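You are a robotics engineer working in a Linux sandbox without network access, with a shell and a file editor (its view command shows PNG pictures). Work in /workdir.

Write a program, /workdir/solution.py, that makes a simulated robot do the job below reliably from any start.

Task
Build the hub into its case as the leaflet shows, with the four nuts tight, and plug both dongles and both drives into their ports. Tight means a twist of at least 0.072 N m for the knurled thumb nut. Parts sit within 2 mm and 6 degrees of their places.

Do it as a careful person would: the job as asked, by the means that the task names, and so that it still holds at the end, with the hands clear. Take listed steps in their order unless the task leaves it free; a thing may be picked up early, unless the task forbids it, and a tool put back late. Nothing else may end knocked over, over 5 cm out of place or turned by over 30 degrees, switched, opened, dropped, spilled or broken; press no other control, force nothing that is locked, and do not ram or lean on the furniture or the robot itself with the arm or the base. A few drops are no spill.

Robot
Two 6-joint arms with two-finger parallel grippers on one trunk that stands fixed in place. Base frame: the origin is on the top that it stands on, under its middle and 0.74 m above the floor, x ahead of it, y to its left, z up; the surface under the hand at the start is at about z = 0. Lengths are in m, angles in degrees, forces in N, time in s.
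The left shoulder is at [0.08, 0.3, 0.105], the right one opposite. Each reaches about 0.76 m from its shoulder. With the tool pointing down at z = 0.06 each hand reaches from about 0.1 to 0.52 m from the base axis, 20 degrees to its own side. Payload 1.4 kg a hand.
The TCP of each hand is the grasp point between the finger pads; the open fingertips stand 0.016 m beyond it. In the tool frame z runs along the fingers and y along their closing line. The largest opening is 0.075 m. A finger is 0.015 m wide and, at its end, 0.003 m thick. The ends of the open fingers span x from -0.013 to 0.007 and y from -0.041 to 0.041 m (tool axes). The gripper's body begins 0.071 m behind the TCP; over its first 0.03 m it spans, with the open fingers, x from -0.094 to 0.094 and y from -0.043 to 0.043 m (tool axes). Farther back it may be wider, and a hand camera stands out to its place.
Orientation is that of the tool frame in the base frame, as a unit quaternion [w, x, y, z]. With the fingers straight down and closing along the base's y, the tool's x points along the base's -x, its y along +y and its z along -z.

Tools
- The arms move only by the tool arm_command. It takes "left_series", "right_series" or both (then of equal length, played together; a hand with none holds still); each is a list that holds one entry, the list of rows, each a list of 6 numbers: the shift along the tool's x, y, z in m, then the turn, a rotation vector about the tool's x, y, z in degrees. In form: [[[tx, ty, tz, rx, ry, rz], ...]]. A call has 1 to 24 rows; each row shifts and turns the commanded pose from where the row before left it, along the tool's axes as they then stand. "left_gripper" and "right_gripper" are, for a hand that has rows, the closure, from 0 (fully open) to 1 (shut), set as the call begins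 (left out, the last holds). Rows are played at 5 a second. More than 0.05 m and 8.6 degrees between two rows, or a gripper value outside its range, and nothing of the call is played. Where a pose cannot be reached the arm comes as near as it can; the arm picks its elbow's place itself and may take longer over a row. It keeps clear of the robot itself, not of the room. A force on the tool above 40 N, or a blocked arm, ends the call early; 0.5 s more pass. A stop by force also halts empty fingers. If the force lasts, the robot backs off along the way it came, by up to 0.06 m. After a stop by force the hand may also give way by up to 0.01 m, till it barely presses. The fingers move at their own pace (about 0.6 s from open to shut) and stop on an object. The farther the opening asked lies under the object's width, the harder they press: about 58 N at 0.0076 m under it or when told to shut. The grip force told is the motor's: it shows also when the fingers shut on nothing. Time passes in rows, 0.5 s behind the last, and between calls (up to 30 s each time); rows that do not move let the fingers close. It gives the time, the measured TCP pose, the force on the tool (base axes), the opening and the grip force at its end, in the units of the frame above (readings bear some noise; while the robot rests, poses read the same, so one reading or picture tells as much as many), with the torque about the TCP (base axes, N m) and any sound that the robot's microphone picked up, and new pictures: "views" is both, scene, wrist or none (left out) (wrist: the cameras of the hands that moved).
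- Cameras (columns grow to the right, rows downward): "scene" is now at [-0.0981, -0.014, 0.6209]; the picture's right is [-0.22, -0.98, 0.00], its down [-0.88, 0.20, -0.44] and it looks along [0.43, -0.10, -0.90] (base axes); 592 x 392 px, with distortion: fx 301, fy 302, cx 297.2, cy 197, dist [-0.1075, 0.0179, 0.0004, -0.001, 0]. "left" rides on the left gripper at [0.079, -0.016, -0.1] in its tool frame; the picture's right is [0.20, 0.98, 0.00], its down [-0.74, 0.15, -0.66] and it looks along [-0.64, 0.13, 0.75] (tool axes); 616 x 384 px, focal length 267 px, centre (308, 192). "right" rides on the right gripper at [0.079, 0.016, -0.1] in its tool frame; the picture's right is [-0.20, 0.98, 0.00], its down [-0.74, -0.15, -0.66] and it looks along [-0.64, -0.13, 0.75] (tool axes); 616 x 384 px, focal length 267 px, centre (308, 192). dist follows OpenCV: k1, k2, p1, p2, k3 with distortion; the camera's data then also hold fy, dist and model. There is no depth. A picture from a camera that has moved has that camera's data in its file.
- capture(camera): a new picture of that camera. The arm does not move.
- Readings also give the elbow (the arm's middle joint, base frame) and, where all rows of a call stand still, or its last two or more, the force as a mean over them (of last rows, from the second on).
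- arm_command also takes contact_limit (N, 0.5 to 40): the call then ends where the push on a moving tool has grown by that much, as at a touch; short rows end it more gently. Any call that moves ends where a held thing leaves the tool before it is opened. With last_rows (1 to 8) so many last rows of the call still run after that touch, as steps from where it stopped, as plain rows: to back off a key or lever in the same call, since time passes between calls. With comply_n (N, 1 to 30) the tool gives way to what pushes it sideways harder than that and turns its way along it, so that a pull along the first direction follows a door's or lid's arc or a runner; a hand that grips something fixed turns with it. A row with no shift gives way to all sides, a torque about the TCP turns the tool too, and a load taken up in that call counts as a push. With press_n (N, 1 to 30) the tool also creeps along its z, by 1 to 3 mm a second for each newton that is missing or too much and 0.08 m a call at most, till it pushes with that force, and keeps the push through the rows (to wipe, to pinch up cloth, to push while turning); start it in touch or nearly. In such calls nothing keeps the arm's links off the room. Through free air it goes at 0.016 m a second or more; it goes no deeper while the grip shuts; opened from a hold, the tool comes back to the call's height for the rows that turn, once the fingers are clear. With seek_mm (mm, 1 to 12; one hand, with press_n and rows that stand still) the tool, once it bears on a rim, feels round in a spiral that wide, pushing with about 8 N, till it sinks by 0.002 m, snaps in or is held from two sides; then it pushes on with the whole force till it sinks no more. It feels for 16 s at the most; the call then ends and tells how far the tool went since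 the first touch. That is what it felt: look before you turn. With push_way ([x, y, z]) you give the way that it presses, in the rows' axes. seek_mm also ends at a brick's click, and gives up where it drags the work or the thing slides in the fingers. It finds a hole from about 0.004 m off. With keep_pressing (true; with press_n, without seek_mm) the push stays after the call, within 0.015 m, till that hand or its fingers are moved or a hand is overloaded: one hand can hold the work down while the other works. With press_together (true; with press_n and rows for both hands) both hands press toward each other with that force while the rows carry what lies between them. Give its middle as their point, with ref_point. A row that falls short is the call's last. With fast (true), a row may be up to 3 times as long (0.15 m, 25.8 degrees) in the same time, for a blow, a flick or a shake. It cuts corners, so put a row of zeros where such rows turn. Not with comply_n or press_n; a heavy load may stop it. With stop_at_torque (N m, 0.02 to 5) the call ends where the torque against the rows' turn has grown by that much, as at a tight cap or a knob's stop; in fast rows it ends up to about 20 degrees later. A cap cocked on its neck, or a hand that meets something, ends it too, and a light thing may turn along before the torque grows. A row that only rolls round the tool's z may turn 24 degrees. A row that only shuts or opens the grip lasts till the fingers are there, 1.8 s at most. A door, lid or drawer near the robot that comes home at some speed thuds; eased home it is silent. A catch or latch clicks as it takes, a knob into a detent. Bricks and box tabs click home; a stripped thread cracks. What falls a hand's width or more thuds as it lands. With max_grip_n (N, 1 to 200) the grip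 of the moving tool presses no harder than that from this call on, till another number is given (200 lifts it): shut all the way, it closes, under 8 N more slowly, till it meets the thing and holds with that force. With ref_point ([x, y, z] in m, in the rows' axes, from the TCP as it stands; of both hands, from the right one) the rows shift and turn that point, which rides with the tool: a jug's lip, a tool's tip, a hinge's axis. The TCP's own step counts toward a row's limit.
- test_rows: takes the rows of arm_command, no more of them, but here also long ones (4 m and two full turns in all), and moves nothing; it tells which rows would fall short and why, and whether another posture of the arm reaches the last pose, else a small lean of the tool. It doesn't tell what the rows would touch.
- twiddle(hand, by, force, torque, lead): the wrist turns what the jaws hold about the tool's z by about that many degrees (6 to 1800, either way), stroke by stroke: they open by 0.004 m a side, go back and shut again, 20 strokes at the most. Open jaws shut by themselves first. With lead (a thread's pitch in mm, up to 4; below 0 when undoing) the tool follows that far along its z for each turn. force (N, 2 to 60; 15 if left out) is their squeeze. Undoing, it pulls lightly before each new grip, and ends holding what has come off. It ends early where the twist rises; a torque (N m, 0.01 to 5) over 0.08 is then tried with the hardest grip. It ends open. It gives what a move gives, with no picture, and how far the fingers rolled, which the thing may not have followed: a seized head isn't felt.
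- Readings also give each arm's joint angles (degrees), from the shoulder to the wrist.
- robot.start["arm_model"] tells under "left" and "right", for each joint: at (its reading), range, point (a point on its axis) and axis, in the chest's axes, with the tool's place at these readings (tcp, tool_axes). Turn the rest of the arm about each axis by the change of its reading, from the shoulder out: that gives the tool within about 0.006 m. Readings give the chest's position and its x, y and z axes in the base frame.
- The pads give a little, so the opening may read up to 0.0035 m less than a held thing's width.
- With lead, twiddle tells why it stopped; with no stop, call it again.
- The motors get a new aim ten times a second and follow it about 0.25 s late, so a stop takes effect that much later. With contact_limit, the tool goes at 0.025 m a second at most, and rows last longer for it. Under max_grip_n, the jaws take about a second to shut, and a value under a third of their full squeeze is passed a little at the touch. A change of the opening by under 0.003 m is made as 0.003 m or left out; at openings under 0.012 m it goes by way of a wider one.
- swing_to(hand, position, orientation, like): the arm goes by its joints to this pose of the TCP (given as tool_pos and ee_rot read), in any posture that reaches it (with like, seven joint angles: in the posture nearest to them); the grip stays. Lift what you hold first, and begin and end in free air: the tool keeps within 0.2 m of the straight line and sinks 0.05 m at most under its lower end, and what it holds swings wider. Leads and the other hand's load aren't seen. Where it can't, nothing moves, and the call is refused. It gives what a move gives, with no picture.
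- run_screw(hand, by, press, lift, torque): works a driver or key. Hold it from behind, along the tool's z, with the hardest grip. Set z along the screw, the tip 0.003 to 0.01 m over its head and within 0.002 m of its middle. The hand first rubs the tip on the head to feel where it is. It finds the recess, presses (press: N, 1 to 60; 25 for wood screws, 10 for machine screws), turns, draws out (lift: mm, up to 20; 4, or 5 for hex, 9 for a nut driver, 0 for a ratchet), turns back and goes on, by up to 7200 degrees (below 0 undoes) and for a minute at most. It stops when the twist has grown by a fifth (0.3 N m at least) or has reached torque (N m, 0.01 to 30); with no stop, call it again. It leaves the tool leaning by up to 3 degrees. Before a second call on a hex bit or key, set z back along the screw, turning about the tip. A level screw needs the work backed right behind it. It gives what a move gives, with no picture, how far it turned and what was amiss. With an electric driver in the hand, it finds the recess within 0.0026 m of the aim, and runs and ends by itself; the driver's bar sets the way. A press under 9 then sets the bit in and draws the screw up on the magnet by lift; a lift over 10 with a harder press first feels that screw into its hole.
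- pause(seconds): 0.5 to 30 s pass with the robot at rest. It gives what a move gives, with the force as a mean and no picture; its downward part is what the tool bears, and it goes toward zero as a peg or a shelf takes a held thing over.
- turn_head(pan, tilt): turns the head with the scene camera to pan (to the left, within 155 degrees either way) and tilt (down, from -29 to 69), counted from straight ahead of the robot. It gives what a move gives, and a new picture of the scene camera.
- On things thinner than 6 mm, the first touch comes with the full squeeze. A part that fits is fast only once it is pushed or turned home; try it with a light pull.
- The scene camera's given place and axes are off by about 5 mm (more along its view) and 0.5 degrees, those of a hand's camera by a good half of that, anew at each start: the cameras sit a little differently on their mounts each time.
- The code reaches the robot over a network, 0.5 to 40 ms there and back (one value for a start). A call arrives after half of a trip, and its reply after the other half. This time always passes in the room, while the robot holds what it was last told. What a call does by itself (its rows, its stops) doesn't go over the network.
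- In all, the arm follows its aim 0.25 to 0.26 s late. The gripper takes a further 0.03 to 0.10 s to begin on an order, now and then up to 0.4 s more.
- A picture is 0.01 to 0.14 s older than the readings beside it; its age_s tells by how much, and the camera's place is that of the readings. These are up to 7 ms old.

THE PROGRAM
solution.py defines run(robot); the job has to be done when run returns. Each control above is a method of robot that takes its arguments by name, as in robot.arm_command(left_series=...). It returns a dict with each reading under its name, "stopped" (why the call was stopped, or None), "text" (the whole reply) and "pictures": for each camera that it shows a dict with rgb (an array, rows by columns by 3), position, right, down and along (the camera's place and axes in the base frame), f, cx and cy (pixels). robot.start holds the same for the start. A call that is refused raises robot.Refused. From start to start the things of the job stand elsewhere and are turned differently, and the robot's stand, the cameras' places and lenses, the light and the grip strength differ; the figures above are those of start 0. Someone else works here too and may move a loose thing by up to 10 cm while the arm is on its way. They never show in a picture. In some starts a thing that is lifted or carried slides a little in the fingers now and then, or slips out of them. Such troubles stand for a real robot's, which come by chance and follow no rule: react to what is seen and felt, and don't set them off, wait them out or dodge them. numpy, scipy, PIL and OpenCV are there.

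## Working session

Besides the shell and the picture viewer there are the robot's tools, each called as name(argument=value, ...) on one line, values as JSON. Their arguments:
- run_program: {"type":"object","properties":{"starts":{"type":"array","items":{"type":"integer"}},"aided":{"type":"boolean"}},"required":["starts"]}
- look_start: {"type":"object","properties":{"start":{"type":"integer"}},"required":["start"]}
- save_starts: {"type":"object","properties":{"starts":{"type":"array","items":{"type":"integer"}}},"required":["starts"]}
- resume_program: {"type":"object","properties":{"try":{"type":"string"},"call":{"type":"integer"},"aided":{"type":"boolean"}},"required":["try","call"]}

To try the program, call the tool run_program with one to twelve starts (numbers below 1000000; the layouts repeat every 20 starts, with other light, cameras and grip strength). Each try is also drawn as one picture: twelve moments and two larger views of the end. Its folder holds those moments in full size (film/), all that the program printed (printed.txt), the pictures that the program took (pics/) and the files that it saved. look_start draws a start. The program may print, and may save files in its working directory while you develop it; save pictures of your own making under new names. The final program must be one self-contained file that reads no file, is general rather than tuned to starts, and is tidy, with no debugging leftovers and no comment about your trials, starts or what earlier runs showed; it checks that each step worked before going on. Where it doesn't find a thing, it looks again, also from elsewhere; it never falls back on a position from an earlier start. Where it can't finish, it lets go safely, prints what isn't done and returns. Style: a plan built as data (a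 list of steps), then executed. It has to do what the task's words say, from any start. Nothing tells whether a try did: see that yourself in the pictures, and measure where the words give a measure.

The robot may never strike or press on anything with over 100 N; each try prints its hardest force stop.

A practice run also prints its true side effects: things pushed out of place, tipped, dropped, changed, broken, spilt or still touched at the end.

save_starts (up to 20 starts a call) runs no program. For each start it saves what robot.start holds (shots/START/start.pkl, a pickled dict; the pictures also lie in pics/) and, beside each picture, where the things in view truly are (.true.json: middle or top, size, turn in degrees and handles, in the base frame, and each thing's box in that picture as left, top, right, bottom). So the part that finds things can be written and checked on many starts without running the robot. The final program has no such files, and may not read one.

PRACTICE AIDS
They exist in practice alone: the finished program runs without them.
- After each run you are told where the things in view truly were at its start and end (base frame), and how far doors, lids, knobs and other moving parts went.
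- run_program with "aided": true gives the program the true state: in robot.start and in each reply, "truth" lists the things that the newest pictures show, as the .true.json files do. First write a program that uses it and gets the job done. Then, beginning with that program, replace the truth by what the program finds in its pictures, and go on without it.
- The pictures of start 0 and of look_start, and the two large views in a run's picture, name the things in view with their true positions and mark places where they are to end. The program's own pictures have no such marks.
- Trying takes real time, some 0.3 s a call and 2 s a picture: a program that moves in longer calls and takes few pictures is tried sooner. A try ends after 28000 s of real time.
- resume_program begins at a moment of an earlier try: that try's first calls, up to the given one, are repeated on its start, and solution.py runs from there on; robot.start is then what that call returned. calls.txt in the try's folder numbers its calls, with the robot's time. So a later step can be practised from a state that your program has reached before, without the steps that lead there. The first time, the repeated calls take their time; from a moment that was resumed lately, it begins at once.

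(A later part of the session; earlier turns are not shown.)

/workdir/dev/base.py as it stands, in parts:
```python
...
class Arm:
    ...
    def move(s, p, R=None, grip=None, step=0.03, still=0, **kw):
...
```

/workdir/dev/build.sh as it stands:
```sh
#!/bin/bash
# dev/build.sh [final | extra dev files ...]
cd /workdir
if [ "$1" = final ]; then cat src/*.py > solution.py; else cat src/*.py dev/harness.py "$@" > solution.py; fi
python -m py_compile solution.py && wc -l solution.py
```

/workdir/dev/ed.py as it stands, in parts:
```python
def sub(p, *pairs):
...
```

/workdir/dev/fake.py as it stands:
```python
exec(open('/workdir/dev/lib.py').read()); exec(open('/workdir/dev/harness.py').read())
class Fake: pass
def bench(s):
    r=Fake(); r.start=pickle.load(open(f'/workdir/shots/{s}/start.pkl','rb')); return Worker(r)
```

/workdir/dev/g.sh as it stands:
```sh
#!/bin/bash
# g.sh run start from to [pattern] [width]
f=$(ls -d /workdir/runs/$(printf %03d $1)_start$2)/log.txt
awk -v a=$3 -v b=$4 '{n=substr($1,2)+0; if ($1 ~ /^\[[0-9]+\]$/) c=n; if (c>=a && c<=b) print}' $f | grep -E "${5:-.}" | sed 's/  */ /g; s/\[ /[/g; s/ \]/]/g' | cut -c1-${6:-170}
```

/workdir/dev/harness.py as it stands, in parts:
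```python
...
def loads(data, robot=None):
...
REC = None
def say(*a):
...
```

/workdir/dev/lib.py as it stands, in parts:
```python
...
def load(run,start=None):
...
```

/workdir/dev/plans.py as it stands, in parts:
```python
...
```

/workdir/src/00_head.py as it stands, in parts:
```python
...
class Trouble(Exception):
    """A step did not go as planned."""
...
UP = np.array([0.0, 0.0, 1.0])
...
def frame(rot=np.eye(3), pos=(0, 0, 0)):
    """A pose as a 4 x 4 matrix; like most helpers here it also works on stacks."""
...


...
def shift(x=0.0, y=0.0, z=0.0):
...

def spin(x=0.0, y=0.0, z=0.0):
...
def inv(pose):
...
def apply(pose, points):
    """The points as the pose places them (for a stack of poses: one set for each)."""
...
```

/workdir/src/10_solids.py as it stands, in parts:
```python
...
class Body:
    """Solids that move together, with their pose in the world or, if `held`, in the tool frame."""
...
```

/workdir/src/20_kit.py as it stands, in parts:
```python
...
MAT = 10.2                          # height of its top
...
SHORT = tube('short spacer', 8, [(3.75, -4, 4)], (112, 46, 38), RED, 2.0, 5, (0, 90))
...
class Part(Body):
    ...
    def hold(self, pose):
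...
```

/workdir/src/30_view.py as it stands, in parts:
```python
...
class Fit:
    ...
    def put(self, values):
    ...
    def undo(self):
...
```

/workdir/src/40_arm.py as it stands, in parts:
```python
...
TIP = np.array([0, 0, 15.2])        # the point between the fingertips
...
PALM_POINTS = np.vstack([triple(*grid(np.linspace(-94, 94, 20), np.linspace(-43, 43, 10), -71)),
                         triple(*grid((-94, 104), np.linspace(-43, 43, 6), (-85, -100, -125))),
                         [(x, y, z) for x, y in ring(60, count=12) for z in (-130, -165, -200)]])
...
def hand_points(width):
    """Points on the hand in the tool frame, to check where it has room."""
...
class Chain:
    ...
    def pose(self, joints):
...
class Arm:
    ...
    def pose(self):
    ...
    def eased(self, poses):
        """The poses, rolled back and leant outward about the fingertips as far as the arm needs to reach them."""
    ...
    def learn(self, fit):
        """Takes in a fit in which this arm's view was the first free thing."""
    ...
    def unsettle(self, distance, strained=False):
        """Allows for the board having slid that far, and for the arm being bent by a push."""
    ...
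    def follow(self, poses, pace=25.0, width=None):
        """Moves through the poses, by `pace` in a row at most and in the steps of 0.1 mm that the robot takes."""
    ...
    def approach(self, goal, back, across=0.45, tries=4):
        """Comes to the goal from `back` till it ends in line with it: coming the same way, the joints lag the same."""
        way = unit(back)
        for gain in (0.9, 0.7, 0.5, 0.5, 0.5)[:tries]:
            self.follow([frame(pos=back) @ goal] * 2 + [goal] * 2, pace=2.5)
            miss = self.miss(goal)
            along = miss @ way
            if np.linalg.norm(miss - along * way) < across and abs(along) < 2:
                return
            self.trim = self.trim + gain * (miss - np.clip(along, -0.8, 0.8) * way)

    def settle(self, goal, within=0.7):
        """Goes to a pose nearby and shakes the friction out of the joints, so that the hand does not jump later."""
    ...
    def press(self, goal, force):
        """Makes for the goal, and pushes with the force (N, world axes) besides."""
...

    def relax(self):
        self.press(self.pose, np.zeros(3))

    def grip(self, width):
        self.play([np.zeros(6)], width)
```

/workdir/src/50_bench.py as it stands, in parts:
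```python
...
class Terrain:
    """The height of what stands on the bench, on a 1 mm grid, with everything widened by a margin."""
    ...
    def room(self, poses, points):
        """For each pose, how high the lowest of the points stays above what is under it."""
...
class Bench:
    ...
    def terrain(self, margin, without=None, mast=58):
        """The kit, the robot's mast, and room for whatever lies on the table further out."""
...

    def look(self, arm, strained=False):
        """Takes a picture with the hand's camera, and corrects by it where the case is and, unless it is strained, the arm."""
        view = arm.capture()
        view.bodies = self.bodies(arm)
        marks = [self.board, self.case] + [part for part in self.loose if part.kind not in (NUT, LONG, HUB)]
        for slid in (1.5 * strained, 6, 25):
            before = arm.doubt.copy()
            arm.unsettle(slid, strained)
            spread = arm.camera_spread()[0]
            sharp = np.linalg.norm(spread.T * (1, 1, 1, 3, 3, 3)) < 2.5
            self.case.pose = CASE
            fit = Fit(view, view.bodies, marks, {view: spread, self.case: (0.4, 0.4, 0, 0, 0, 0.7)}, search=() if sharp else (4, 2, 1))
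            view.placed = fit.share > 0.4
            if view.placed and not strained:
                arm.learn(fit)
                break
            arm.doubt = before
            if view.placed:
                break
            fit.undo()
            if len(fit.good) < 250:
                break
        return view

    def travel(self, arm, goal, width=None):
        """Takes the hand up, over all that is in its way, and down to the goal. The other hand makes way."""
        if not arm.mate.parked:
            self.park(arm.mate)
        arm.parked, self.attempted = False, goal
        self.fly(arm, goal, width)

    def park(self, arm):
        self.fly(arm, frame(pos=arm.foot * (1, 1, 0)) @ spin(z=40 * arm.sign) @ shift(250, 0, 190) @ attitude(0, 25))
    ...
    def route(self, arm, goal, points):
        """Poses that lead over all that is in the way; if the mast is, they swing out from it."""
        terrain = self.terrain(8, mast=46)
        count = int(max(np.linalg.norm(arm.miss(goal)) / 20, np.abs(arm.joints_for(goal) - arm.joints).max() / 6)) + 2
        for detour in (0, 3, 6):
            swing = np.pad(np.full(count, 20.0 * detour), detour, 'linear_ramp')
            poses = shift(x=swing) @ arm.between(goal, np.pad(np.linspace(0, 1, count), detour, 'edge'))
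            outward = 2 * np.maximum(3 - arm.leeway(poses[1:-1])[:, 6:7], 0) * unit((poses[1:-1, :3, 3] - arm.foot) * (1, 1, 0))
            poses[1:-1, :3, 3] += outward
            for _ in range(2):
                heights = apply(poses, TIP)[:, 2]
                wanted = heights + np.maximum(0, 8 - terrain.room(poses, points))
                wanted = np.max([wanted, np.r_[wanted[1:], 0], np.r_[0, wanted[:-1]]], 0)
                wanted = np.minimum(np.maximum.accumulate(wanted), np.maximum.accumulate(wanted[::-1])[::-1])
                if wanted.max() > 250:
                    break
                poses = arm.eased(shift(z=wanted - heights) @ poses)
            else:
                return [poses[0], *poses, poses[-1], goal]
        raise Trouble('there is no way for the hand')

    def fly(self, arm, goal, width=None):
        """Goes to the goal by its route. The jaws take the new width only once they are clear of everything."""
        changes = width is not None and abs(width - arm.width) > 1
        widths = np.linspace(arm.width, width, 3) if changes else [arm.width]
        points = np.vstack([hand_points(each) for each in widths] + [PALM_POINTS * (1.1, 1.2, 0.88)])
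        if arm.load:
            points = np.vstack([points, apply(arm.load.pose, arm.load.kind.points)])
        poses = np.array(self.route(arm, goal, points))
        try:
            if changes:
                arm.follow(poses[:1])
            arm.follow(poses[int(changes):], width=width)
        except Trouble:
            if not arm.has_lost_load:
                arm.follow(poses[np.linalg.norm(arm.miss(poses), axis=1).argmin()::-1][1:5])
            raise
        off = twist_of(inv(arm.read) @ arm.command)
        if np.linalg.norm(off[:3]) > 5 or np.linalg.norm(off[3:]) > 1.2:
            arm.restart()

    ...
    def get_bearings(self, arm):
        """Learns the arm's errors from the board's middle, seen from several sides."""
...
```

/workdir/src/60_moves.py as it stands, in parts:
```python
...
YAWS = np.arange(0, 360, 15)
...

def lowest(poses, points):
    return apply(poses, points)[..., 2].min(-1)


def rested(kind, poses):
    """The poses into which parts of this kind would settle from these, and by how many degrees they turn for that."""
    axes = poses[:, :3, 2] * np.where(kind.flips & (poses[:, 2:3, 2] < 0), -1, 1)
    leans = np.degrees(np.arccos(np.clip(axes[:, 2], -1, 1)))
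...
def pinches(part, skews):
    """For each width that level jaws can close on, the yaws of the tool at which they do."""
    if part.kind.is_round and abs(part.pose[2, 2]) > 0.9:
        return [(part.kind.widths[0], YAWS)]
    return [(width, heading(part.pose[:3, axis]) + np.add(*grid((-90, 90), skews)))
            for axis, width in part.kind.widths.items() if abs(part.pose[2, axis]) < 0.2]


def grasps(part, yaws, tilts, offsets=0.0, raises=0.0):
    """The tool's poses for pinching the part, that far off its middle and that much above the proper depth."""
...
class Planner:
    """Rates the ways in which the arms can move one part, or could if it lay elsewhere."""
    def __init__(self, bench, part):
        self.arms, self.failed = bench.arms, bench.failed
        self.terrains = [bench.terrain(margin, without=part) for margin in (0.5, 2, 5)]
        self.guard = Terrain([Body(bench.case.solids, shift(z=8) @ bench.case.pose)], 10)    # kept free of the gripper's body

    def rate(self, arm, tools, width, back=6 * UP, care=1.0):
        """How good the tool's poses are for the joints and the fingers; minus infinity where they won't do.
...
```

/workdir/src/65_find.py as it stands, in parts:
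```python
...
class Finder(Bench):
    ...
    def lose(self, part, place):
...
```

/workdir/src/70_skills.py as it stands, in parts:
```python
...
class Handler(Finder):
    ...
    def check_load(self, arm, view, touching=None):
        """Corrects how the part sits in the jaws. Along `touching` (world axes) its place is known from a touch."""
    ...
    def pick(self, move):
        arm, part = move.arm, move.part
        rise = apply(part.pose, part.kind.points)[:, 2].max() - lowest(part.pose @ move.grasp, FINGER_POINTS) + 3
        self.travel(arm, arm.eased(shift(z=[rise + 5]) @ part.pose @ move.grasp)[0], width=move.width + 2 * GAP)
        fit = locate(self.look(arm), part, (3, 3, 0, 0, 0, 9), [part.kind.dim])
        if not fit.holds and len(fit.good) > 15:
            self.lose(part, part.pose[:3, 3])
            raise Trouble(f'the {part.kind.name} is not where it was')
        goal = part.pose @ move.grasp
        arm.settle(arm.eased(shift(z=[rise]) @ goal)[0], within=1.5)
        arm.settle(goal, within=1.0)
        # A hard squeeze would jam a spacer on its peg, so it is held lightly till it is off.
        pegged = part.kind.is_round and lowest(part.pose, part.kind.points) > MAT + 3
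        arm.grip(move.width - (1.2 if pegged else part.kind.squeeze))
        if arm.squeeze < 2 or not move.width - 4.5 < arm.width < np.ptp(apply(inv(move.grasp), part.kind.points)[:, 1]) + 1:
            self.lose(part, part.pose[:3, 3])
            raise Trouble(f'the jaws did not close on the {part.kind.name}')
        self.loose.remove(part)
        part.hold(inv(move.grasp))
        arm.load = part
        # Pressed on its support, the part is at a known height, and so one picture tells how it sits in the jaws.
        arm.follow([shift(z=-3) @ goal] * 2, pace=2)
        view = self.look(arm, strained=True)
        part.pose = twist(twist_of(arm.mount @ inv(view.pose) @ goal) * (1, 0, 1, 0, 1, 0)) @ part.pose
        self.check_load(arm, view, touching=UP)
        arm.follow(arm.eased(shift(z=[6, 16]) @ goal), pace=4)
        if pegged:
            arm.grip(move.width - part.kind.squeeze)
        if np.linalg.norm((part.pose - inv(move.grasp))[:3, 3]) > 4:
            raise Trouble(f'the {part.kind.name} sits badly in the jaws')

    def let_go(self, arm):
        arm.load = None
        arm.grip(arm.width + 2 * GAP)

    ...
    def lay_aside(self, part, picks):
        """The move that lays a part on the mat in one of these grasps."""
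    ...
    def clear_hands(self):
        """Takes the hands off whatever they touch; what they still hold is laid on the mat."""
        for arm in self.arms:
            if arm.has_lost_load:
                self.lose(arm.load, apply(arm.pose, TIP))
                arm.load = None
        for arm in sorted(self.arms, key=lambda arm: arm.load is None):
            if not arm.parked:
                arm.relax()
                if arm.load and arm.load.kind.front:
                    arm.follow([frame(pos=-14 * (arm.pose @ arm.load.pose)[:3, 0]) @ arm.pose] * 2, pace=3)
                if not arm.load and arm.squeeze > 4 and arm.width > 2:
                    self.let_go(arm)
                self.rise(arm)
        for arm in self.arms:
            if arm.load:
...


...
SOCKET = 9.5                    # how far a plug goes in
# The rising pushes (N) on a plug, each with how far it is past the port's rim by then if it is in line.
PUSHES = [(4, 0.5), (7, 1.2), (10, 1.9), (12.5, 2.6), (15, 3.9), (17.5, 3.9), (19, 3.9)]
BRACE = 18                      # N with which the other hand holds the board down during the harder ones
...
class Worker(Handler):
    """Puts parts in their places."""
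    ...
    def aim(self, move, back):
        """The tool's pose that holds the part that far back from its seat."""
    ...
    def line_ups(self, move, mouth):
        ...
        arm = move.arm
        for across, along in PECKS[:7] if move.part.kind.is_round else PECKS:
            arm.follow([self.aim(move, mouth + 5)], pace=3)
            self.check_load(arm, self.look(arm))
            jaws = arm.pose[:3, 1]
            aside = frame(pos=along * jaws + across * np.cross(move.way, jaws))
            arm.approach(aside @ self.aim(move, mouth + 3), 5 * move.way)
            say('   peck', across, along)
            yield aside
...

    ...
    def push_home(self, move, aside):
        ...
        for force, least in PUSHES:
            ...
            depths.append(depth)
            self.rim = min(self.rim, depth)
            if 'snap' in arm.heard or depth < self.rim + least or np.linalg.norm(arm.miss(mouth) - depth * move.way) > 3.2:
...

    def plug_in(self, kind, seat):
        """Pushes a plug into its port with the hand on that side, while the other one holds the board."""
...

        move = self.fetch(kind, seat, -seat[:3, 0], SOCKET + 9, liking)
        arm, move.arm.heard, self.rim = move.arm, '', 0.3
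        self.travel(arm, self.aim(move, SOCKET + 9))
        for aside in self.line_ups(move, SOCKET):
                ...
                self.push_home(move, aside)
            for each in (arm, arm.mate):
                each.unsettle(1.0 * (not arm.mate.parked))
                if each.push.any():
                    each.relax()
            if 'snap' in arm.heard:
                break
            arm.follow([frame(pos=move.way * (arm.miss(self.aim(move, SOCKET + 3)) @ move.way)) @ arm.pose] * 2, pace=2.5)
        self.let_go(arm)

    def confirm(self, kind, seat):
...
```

```bash
cd /workdir; cat dev/ed.py; python - <<'E'
exec(open('/workdir/dev/ed.py').read())
sub('src/70_skills.py',
("""        # A hard squeeze would jam a spacer on its peg, so it is held lightly till it is off.
        pegged = part.kind.is_round and lowest(part.pose, part.kind.points) > MAT + 3
        arm.grip(move.width - (1.2 if pegged else part.kind.squeeze))
        if arm.squeeze < 2 or""","""        arm.grip(move.width - part.kind.squeeze)
        if arm.squeeze < 4 or"""),
("""        arm, part = move.arm, move.part
        rise = apply(""","""        arm, part, pegged = move.arm, move.part, is_pegged(move.part)
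        rise = apply("""),
("""        arm.follow(arm.eased(shift(z=[6, 16]) @ goal), pace=4)
        if pegged:
            arm.grip(move.width - part.kind.squeeze)
""","""        if pegged:
            self.pull_off(arm, goal)
        arm.follow(arm.eased(shift(z=[7, 16]) @ goal), pace=4)
"""),
("""    def let_go(self, arm):""","""    def pull_off(self, arm, goal):
        \"\"\"Lifts a spacer from its peg. One that binds would drag the board along, so it is twisted till it comes.\"\"\"
        for angle in (20, -25, 30, -20, 25, -30):
            arm.follow(arm.eased(shift(z=[7, 7]) @ goal), pace=2.5)
            miss = arm.miss(goal)
            if miss[2] < -3.8:
                return
            say('   binds', miss, arm.force)
            arm.follow(arm.eased(frame(pos=2 * miss * (1, 1, 0)) @ goal @ spin(z=[0, angle, -angle, 0])), pace=3)
        arm.follow([goal] * 2, pace=3)
        self.lose(arm.load, goal[:3, 3])
        self.let_go(arm)
        raise Trouble('the spacer does not come off its peg')

    def let_go(self, arm):"""),
("PUSHES = [(4, 0.5), (7, 1.2), (10, 1.9), (12.5, 2.6), (15, 3.9), (17.5, 3.9), (19, 3.9)]","PUSHES = [(4, 0.5), (7, 1.2), (10, 1.9), (12.5, 2.6), (15, 3.9)]"),
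("""            arm.follow([self.aim(move, mouth + 5)], pace=3)
            self.check_load(arm, self.look(arm))
""","""            arm.follow([self.aim(move, mouth + 5)], pace=3)
            view = self.look(arm)
            if not view.placed:
                raise Trouble('the case is not where it was')
            self.check_load(arm, view)
"""),
("self.rim = min(self.rim, depth)","self.rim = np.clip(depth, -1.5, self.rim)"),
("""            for each in (arm, arm.mate):
                each.unsettle(1.0 * (not arm.mate.parked))
                if each.push.any():
                    each.relax()
            if 'snap' in arm.heard:
                break
            arm.follow([frame(pos=move.way * (arm.miss(self.aim(move, SOCKET + 3)) @ move.way)) @ arm.pose] * 2, pace=2.5)
        self.let_go(arm)
""","""            for each in (arm, arm.mate):
                each.unsettle(1.0 * (not arm.mate.parked))
                each.relax()
            if 'snap' in arm.heard + arm.mate.heard:
                break
            self.draw_back(move)
        self.let_go(arm)
"""),
("""        arm, move.arm.heard, self.rim = move.arm, '', 0.3
""","""        arm, self.rim = move.arm, 0.3
        arm.heard = arm.mate.heard = ''
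"""),
("""    def plug_in(self, kind, seat):""","""    def draw_back(self, move):
        \"\"\"Takes a plug that has not snapped home straight out of the port again.\"\"\"
        arm, clear = move.arm, self.aim(move, SOCKET + 3)
        for pull in (0, 3):
            if arm.miss(clear) @ move.way > 2:
                arm.press(frame(pos=move.way * (arm.miss(clear) @ move.way)) @ arm.pose, pull * move.way)
        arm.relax()

    def plug_in(self, kind, seat):"""),
("""            if not arm.parked:
                arm.relax()
""","""            if not arm.parked:
                arm.relax()
                arm.follow([arm.pose])
"""),
)
sub('src/40_arm.py',
("""    def relax(self):
        self.press(self.pose, np.zeros(3))
""","""    def relax(self):
        \"\"\"Ends a push, if there is one.\"\"\"
        if self.push.any():
            with contextlib.suppress(Trouble):
                self.press(self.pose, np.zeros(3))
"""),
("""            if np.linalg.norm(miss - along * way) < across and abs(along) < 2:
                return
""","""            if np.linalg.norm(miss - along * way) < across and abs(along) < 2:
                return
            miss, along = np.clip(miss, -3, 3), np.clip(along, -3, 3)
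"""))
sub('src/60_moves.py',
("""def lowest(poses, points):
    return apply(poses, points)[..., 2].min(-1)
""","""def lowest(poses, points):
    return apply(poses, points)[..., 2].min(-1)


def is_pegged(part):
    return part.kind.is_round and lowest(part.pose, part.kind.points) > MAT + 3
"""),
("""        return [(part.kind.widths[0], YAWS)]
""","""        # A spacer binds least on its peg when it is taken askew to the board.
        return [(part.kind.widths[0], YAWS[YAWS % 45 > 0] if is_pegged(part) else YAWS)]
"""),
("""        self.guard = Terrain([Body(bench.case.solids, shift(z=8) @ bench.case.pose)], 10)    # kept free of the gripper's body
""","""        self.guard = bench.guard(10)
"""))
sub('src/50_bench.py',
("""    def look(self, arm, strained=False):""","""    def guard(self, margin):
        \"\"\"The room about the case that the gripper's body keeps out of.\"\"\"
        return Terrain([Body(self.case.solids, shift(z=8) @ self.case.pose)], margin)

    def look(self, arm, strained=False):"""),
("""        for slid in (1.5 * strained, 6, 25):
            before = arm.doubt.copy()
            arm.unsettle(slid, strained)
""","""        usual, tries = arm.doubt, []
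        for slid in (1.5 * strained, 6, 25):    # how far the board may have slid
            arm.doubt = usual.copy()
            arm.unsettle(slid, strained)
"""),
("""            view.placed = fit.share > 0.4
            if view.placed and not strained:
                arm.learn(fit)
                break
            arm.doubt = before
            if view.placed:
                break
            fit.undo()
            if len(fit.good) < 250:
                break
        return view
""","""            fit.undo()
            tries.append((fit.share - 0.08 * len(tries), fit, arm.doubt))
            if fit.share > 0.62 or len(fit.good) < 250:
                break
        _, fit, arm.doubt = max(tries, key=lambda each: each[0])
        view.placed = fit.share > 0.4
        fit.put(fit.values * view.placed)
        if view.placed and not strained:
            arm.learn(fit)
        else:
            arm.doubt = usual
        return view
"""),
("terrain = self.terrain(8, mast=46)\n","terrain, guard = self.terrain(8, mast=46), self.guard(17)\n"),
("""                wanted = heights + np.maximum(0, 8 - terrain.room(poses, points))
""","""                lacking = np.maximum(0, 8 - np.minimum(terrain.room(poses, points), guard.room(poses, PALM_POINTS) + 8))
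                lacking[[0, -1]] *= lacking[[0, -1]] < 250
                wanted = heights + lacking
"""),
("points = np.vstack([hand_points(each) for each in widths] + [PALM_POINTS * (1.1, 1.2, 0.88)])","points = np.vstack([hand_points(each) for each in widths])"))
E
grep -n "relax" src/*.py
```

```text
def sub(p, *pairs):
    s=open(p).read()
    for a,b in pairs:
        assert a in s, (p,a)
        s=s.replace(a,b)
    open(p,'w').write(s)
def cut(p,a,b,new):
    s=open(p).read(); i=s.index(a); j=s.index(b,i) if b else len(s); open(p,'w').write(s[:i]+new+s[j:])
src/40_arm.py:294:    def relax(self):
src/70_skills.py:138:                arm.relax()
src/70_skills.py:328:        arm.relax()
src/70_skills.py:344:                each.relax()
```

```bash
cd /workdir; python - <<'E'
exec(open('/workdir/dev/ed.py').read())
sub('src/70_skills.py',
("""                arm.relax()
                arm.follow([arm.pose])
                if arm.load and arm.load.kind.front:
                    arm.follow([frame(pos=-14 * (arm.pose @ arm.load.pose)[:3, 0]) @ arm.pose] * 2, pace=3)
""","""                arm.press(arm.pose, 0 * UP)
                if arm.load and arm.load.kind.front:
                    # A plug is drawn back first; if it stays in its port, it is left there.
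                    clear = frame(pos=-14 * (arm.pose @ arm.load.pose)[:3, 0]) @ arm.pose
                    arm.follow([clear] * 2, pace=3)
                    if np.linalg.norm(arm.miss(clear)) > 9:
                        arm.load = None
"""),
("""            self.draw_back(move)
        self.let_go(arm)
""","""            self.draw_back(move)
        arm.load = None
"""))
sub('src/40_arm.py',("self.press(self.pose, np.zeros(3))","self.press(self.pose, 0 * UP)"))
E
cat > dev/x_hook.py <<'E'
def dev_run(robot):
    w = Worker(robot)
    dice = np.random.default_rng(int(abs(w.arms[0].base[0, 3]) * 1e4))
    for arm in w.arms: w.get_bearings(arm)
    B = np.array(next(t['centre'] for t in robot.start['truth'] if 'board' in t['name'])) * (1, 1, 0)
    def truth(peg):
        for e in REC.log[::-1]:
            c = [t for t in e[2].get('truth') or [] if 'short spacer' in t['name'] and np.linalg.norm(1000 * (t['centre'] - B) - peg) < 25]
            if c: return 1000 * (c[0]['centre'] - B) - peg, c[0]['yaw'], c[0].get('tilt')
    def offset(arm, peg):
        v = w.look(arm, strained=True); return apply(inv(v.pose @ inv(arm.mount)), peg)
    for part in [p for p in w.loose if p.kind is SHORT]:
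        peg = part.pose[:3, 3].copy(); arm = w.arms[int(peg[1] < 0)]; first = True
        for trial in range(9):
            d, yaw0, tilt = truth(peg)
            if tilt > 8 or np.linalg.norm(d) > 1.8: say('RES gone', d, tilt); break
            rel = dice.choice([0, 45]); side = dice.choice([-1, 1]); off = dice.choice([0, 0.9, 1.4]); lean = dice.choice([10., 15., 20.])
            tools = grasps(part, rel + 90 * np.arange(4), np.full(4, lean))
            centre = tools[Planner(w, part).rate(arm, tools, 7.5).argmax()]
            if first: w.travel(arm, shift(z=14) @ centre, width=15.5); first = False
            else: arm.follow([shift(z=14) @ arm.pose, shift(z=14) @ centre])
            w.look(arm)
            goal = centre @ shift(y=-side * off)
            arm.settle(shift(z=9) @ goal, within=1.5); arm.settle(goal, within=0.8)
            arm.grip(2.5); arm.follow([shift(z=-3) @ goal] * 2, pace=2); after = offset(arm, peg); d, yaw1, tilt = truth(peg)
            hooked = abs(after[1]) > 1.2 and np.linalg.norm(d[:2]) > 0.5
            say('RES close rel', rel, 'yaw0', yaw0, 'after', after[1], 'w', arm.width, arm.squeeze, 'd', d, 'HOOKED' if hooked else '')
            if hooked or trial == 8:
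                w.loose.remove(part); part.hold(inv(goal) @ part.pose); arm.load = part; n = len(REC.log)
                try:
                    w.pull_off(arm, centre); say('RES pulled', len(REC.log) - n, arm.miss(centre), arm.force)
                    arm.follow(arm.eased(shift(z=[7, 16]) @ centre), pace=4)
                    w.check_load(arm, w.look(arm)); say('RES   up', arm.miss(centre), arm.force, truth(peg), part.pose[:3, 3])
                    spot = shift(25 * (peg[0] > -100) + 25, 0.45 * np.sign(peg[1]) * (abs(peg[1]) - 105), 0)
                    arm.follow([shift(z=25) @ centre, shift(-20, 0, 25) @ centre, shift(-20, 0, -4) @ centre]); w.let_go(arm)
                except Trouble as e: say('RES FAILED', e, truth(peg))
                break
            arm.grip(15.5); w.look(arm)
        w.rise(arm)
E
dev/build.sh dev/x_hook.py; OMP_NUM_THREADS=1 timeout 500 python dev/plans.py 11 12 13 8 2>&1 | tail -12 | cut -c1-200
```

```text
1918 solution.py
11 [-156.44  148.36    3.75] stopover left yaw -179 tilt 10 tip z 1.8 part in tool [ 4.02  0.   12.46] merit -28.0 3.0s
11 [-154.21 -123.76    6.05] dislodge right yaw -0 tilt -10 tip z 8.2 part in tool [-3.97 -0.   16.66] merit -9.3 1.3s
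13 [-206.02 -152.85    6.05] direct right yaw -30 tilt -20 tip z 7.3 part in tool [-1.03  0.   16.11] merit -8.6 0.1s
```

```bash
cd /workdir; dev/g.sh 36 32 1195 1235 'pick |TROUBLE|note' 150 | head -12; cat > /tmp/t.py <<'E'
exec(open('/workdir/dev/fake.py').read())
log,notes=load(36,32)
for lo,hi in ((300,323),(1195,1217)):
    n=[n for n in notes if lo<=n['call']<=hi][-1]; w=loads(n['state']); arm=[a for a in w.arms if a.side==n['side']][0]
    print(n['call'],n['tag'],arm.side,arm.load and arm.load.kind.name, apply(arm.pose,TIP))
    if arm.load:
        m=w.lay_aside(arm.load,[(arm,arm.width,inv(arm.load.pose)[None],np.zeros(1))])
        g=arm.eased(shift(z=[10])@m.goal@m.grasp)[0]
        pts=np.vstack([hand_points(arm.width),apply(arm.load.pose,arm.load.kind.points)])
        P=np.array(w.route(arm,g,pts)); print(apply(P,TIP).round())
E
OMP_NUM_THREADS=1 python /tmp/t.py
```

```text
[1196] look left note 263 placed share 0.87 n 307 [0.09 0.49 -0.4 0.26 -0.12 -0.06] [0.1 0.16 0. 0. 0. -0.76]
[1196] load note 264 share 0.93 n 99 [0.11 -0.05 11.42] [0.34 -0.05 -0.04 0. 0.53 0.]
[1199] look left note 265 placed share 0.78 n 633 [0.29 0.51 -0.46 0.07 -0.07 -0.06] [0.35 -0.04 0. 0. 0. -0.52]
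[1199] load note 266 share 0.92 n 98 [0.01 -0.08 11.52] [0.1 -0.02 -0.09 0. 0.17 0.]
[1203] pick blue drive right [-100.59 -51.31 13.7] lean 0.0 yaw,tilt [0.07 2.5] -> [-21.85 -65.5 43.95] [90. 2.5] merit -2.85
[1209] look right note 267 placed share 0.76 n 779 [0.33 0. -0.49 0.04 -0.01 -0.14] [1.15 0.14 0. 0. 0. -0.28]
[1209] locate blue drive note 268 share 0.89 n 123 [-101.11 -51.07 13.7] [-0.52 0.24 0. 0. 0. -0.37]
[1215] look right note 269 placed share 0.73 n 762 [0.09 0.39 -0.28 0.09 -0.02 -0.02] [1.14 0.26 0. 0. 0. -0.13]
[1215] load note 270 share 0.9 n 89 [-0.84 -0.07 12.78] [0.16 -0.07 0. -0. 0.27 0.]
[1216] TROUBLE in fly : there is no way for the hand
[1219] TROUBLE in fly : there is no way for the hand
[1222] TROUBLE in fly : there is no way for the hand
321 load left long spacer [-182.91 -112.95    5.88]
[[-183. -113.   23.]
 [-183. -113.   23.]
 [-172. -103.   24.]
 [-161.  -94.   24.]
 [-151.  -84.   24.]
 [-142.  -73.   26.]
 [-133.  -63.   26.]
 [-125.  -52.   26.]
 [-125.  -52.   26.]
 [-125.  -52.   26.]]
1215 load right blue drive [-101.6   -50.42   10.92]
[[-102.  -50.   19.]
 [-102.  -50.   19.]
 [-101.  -50.   20.]
 [-101.  -50.   38.]
 [-101.  -50.   38.]
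 [-101.  -50.   38.]
 [-101.  -51.   38.]
 [-101.  -51.   38.]
 [-101.  -51.   21.]
 [-101.  -51.   21.]
 [-101.  -51.   21.]
 [-100.  -51.   21.]
 [-100.  -51.   21.]
 [-100.  -51.   21.]]
```

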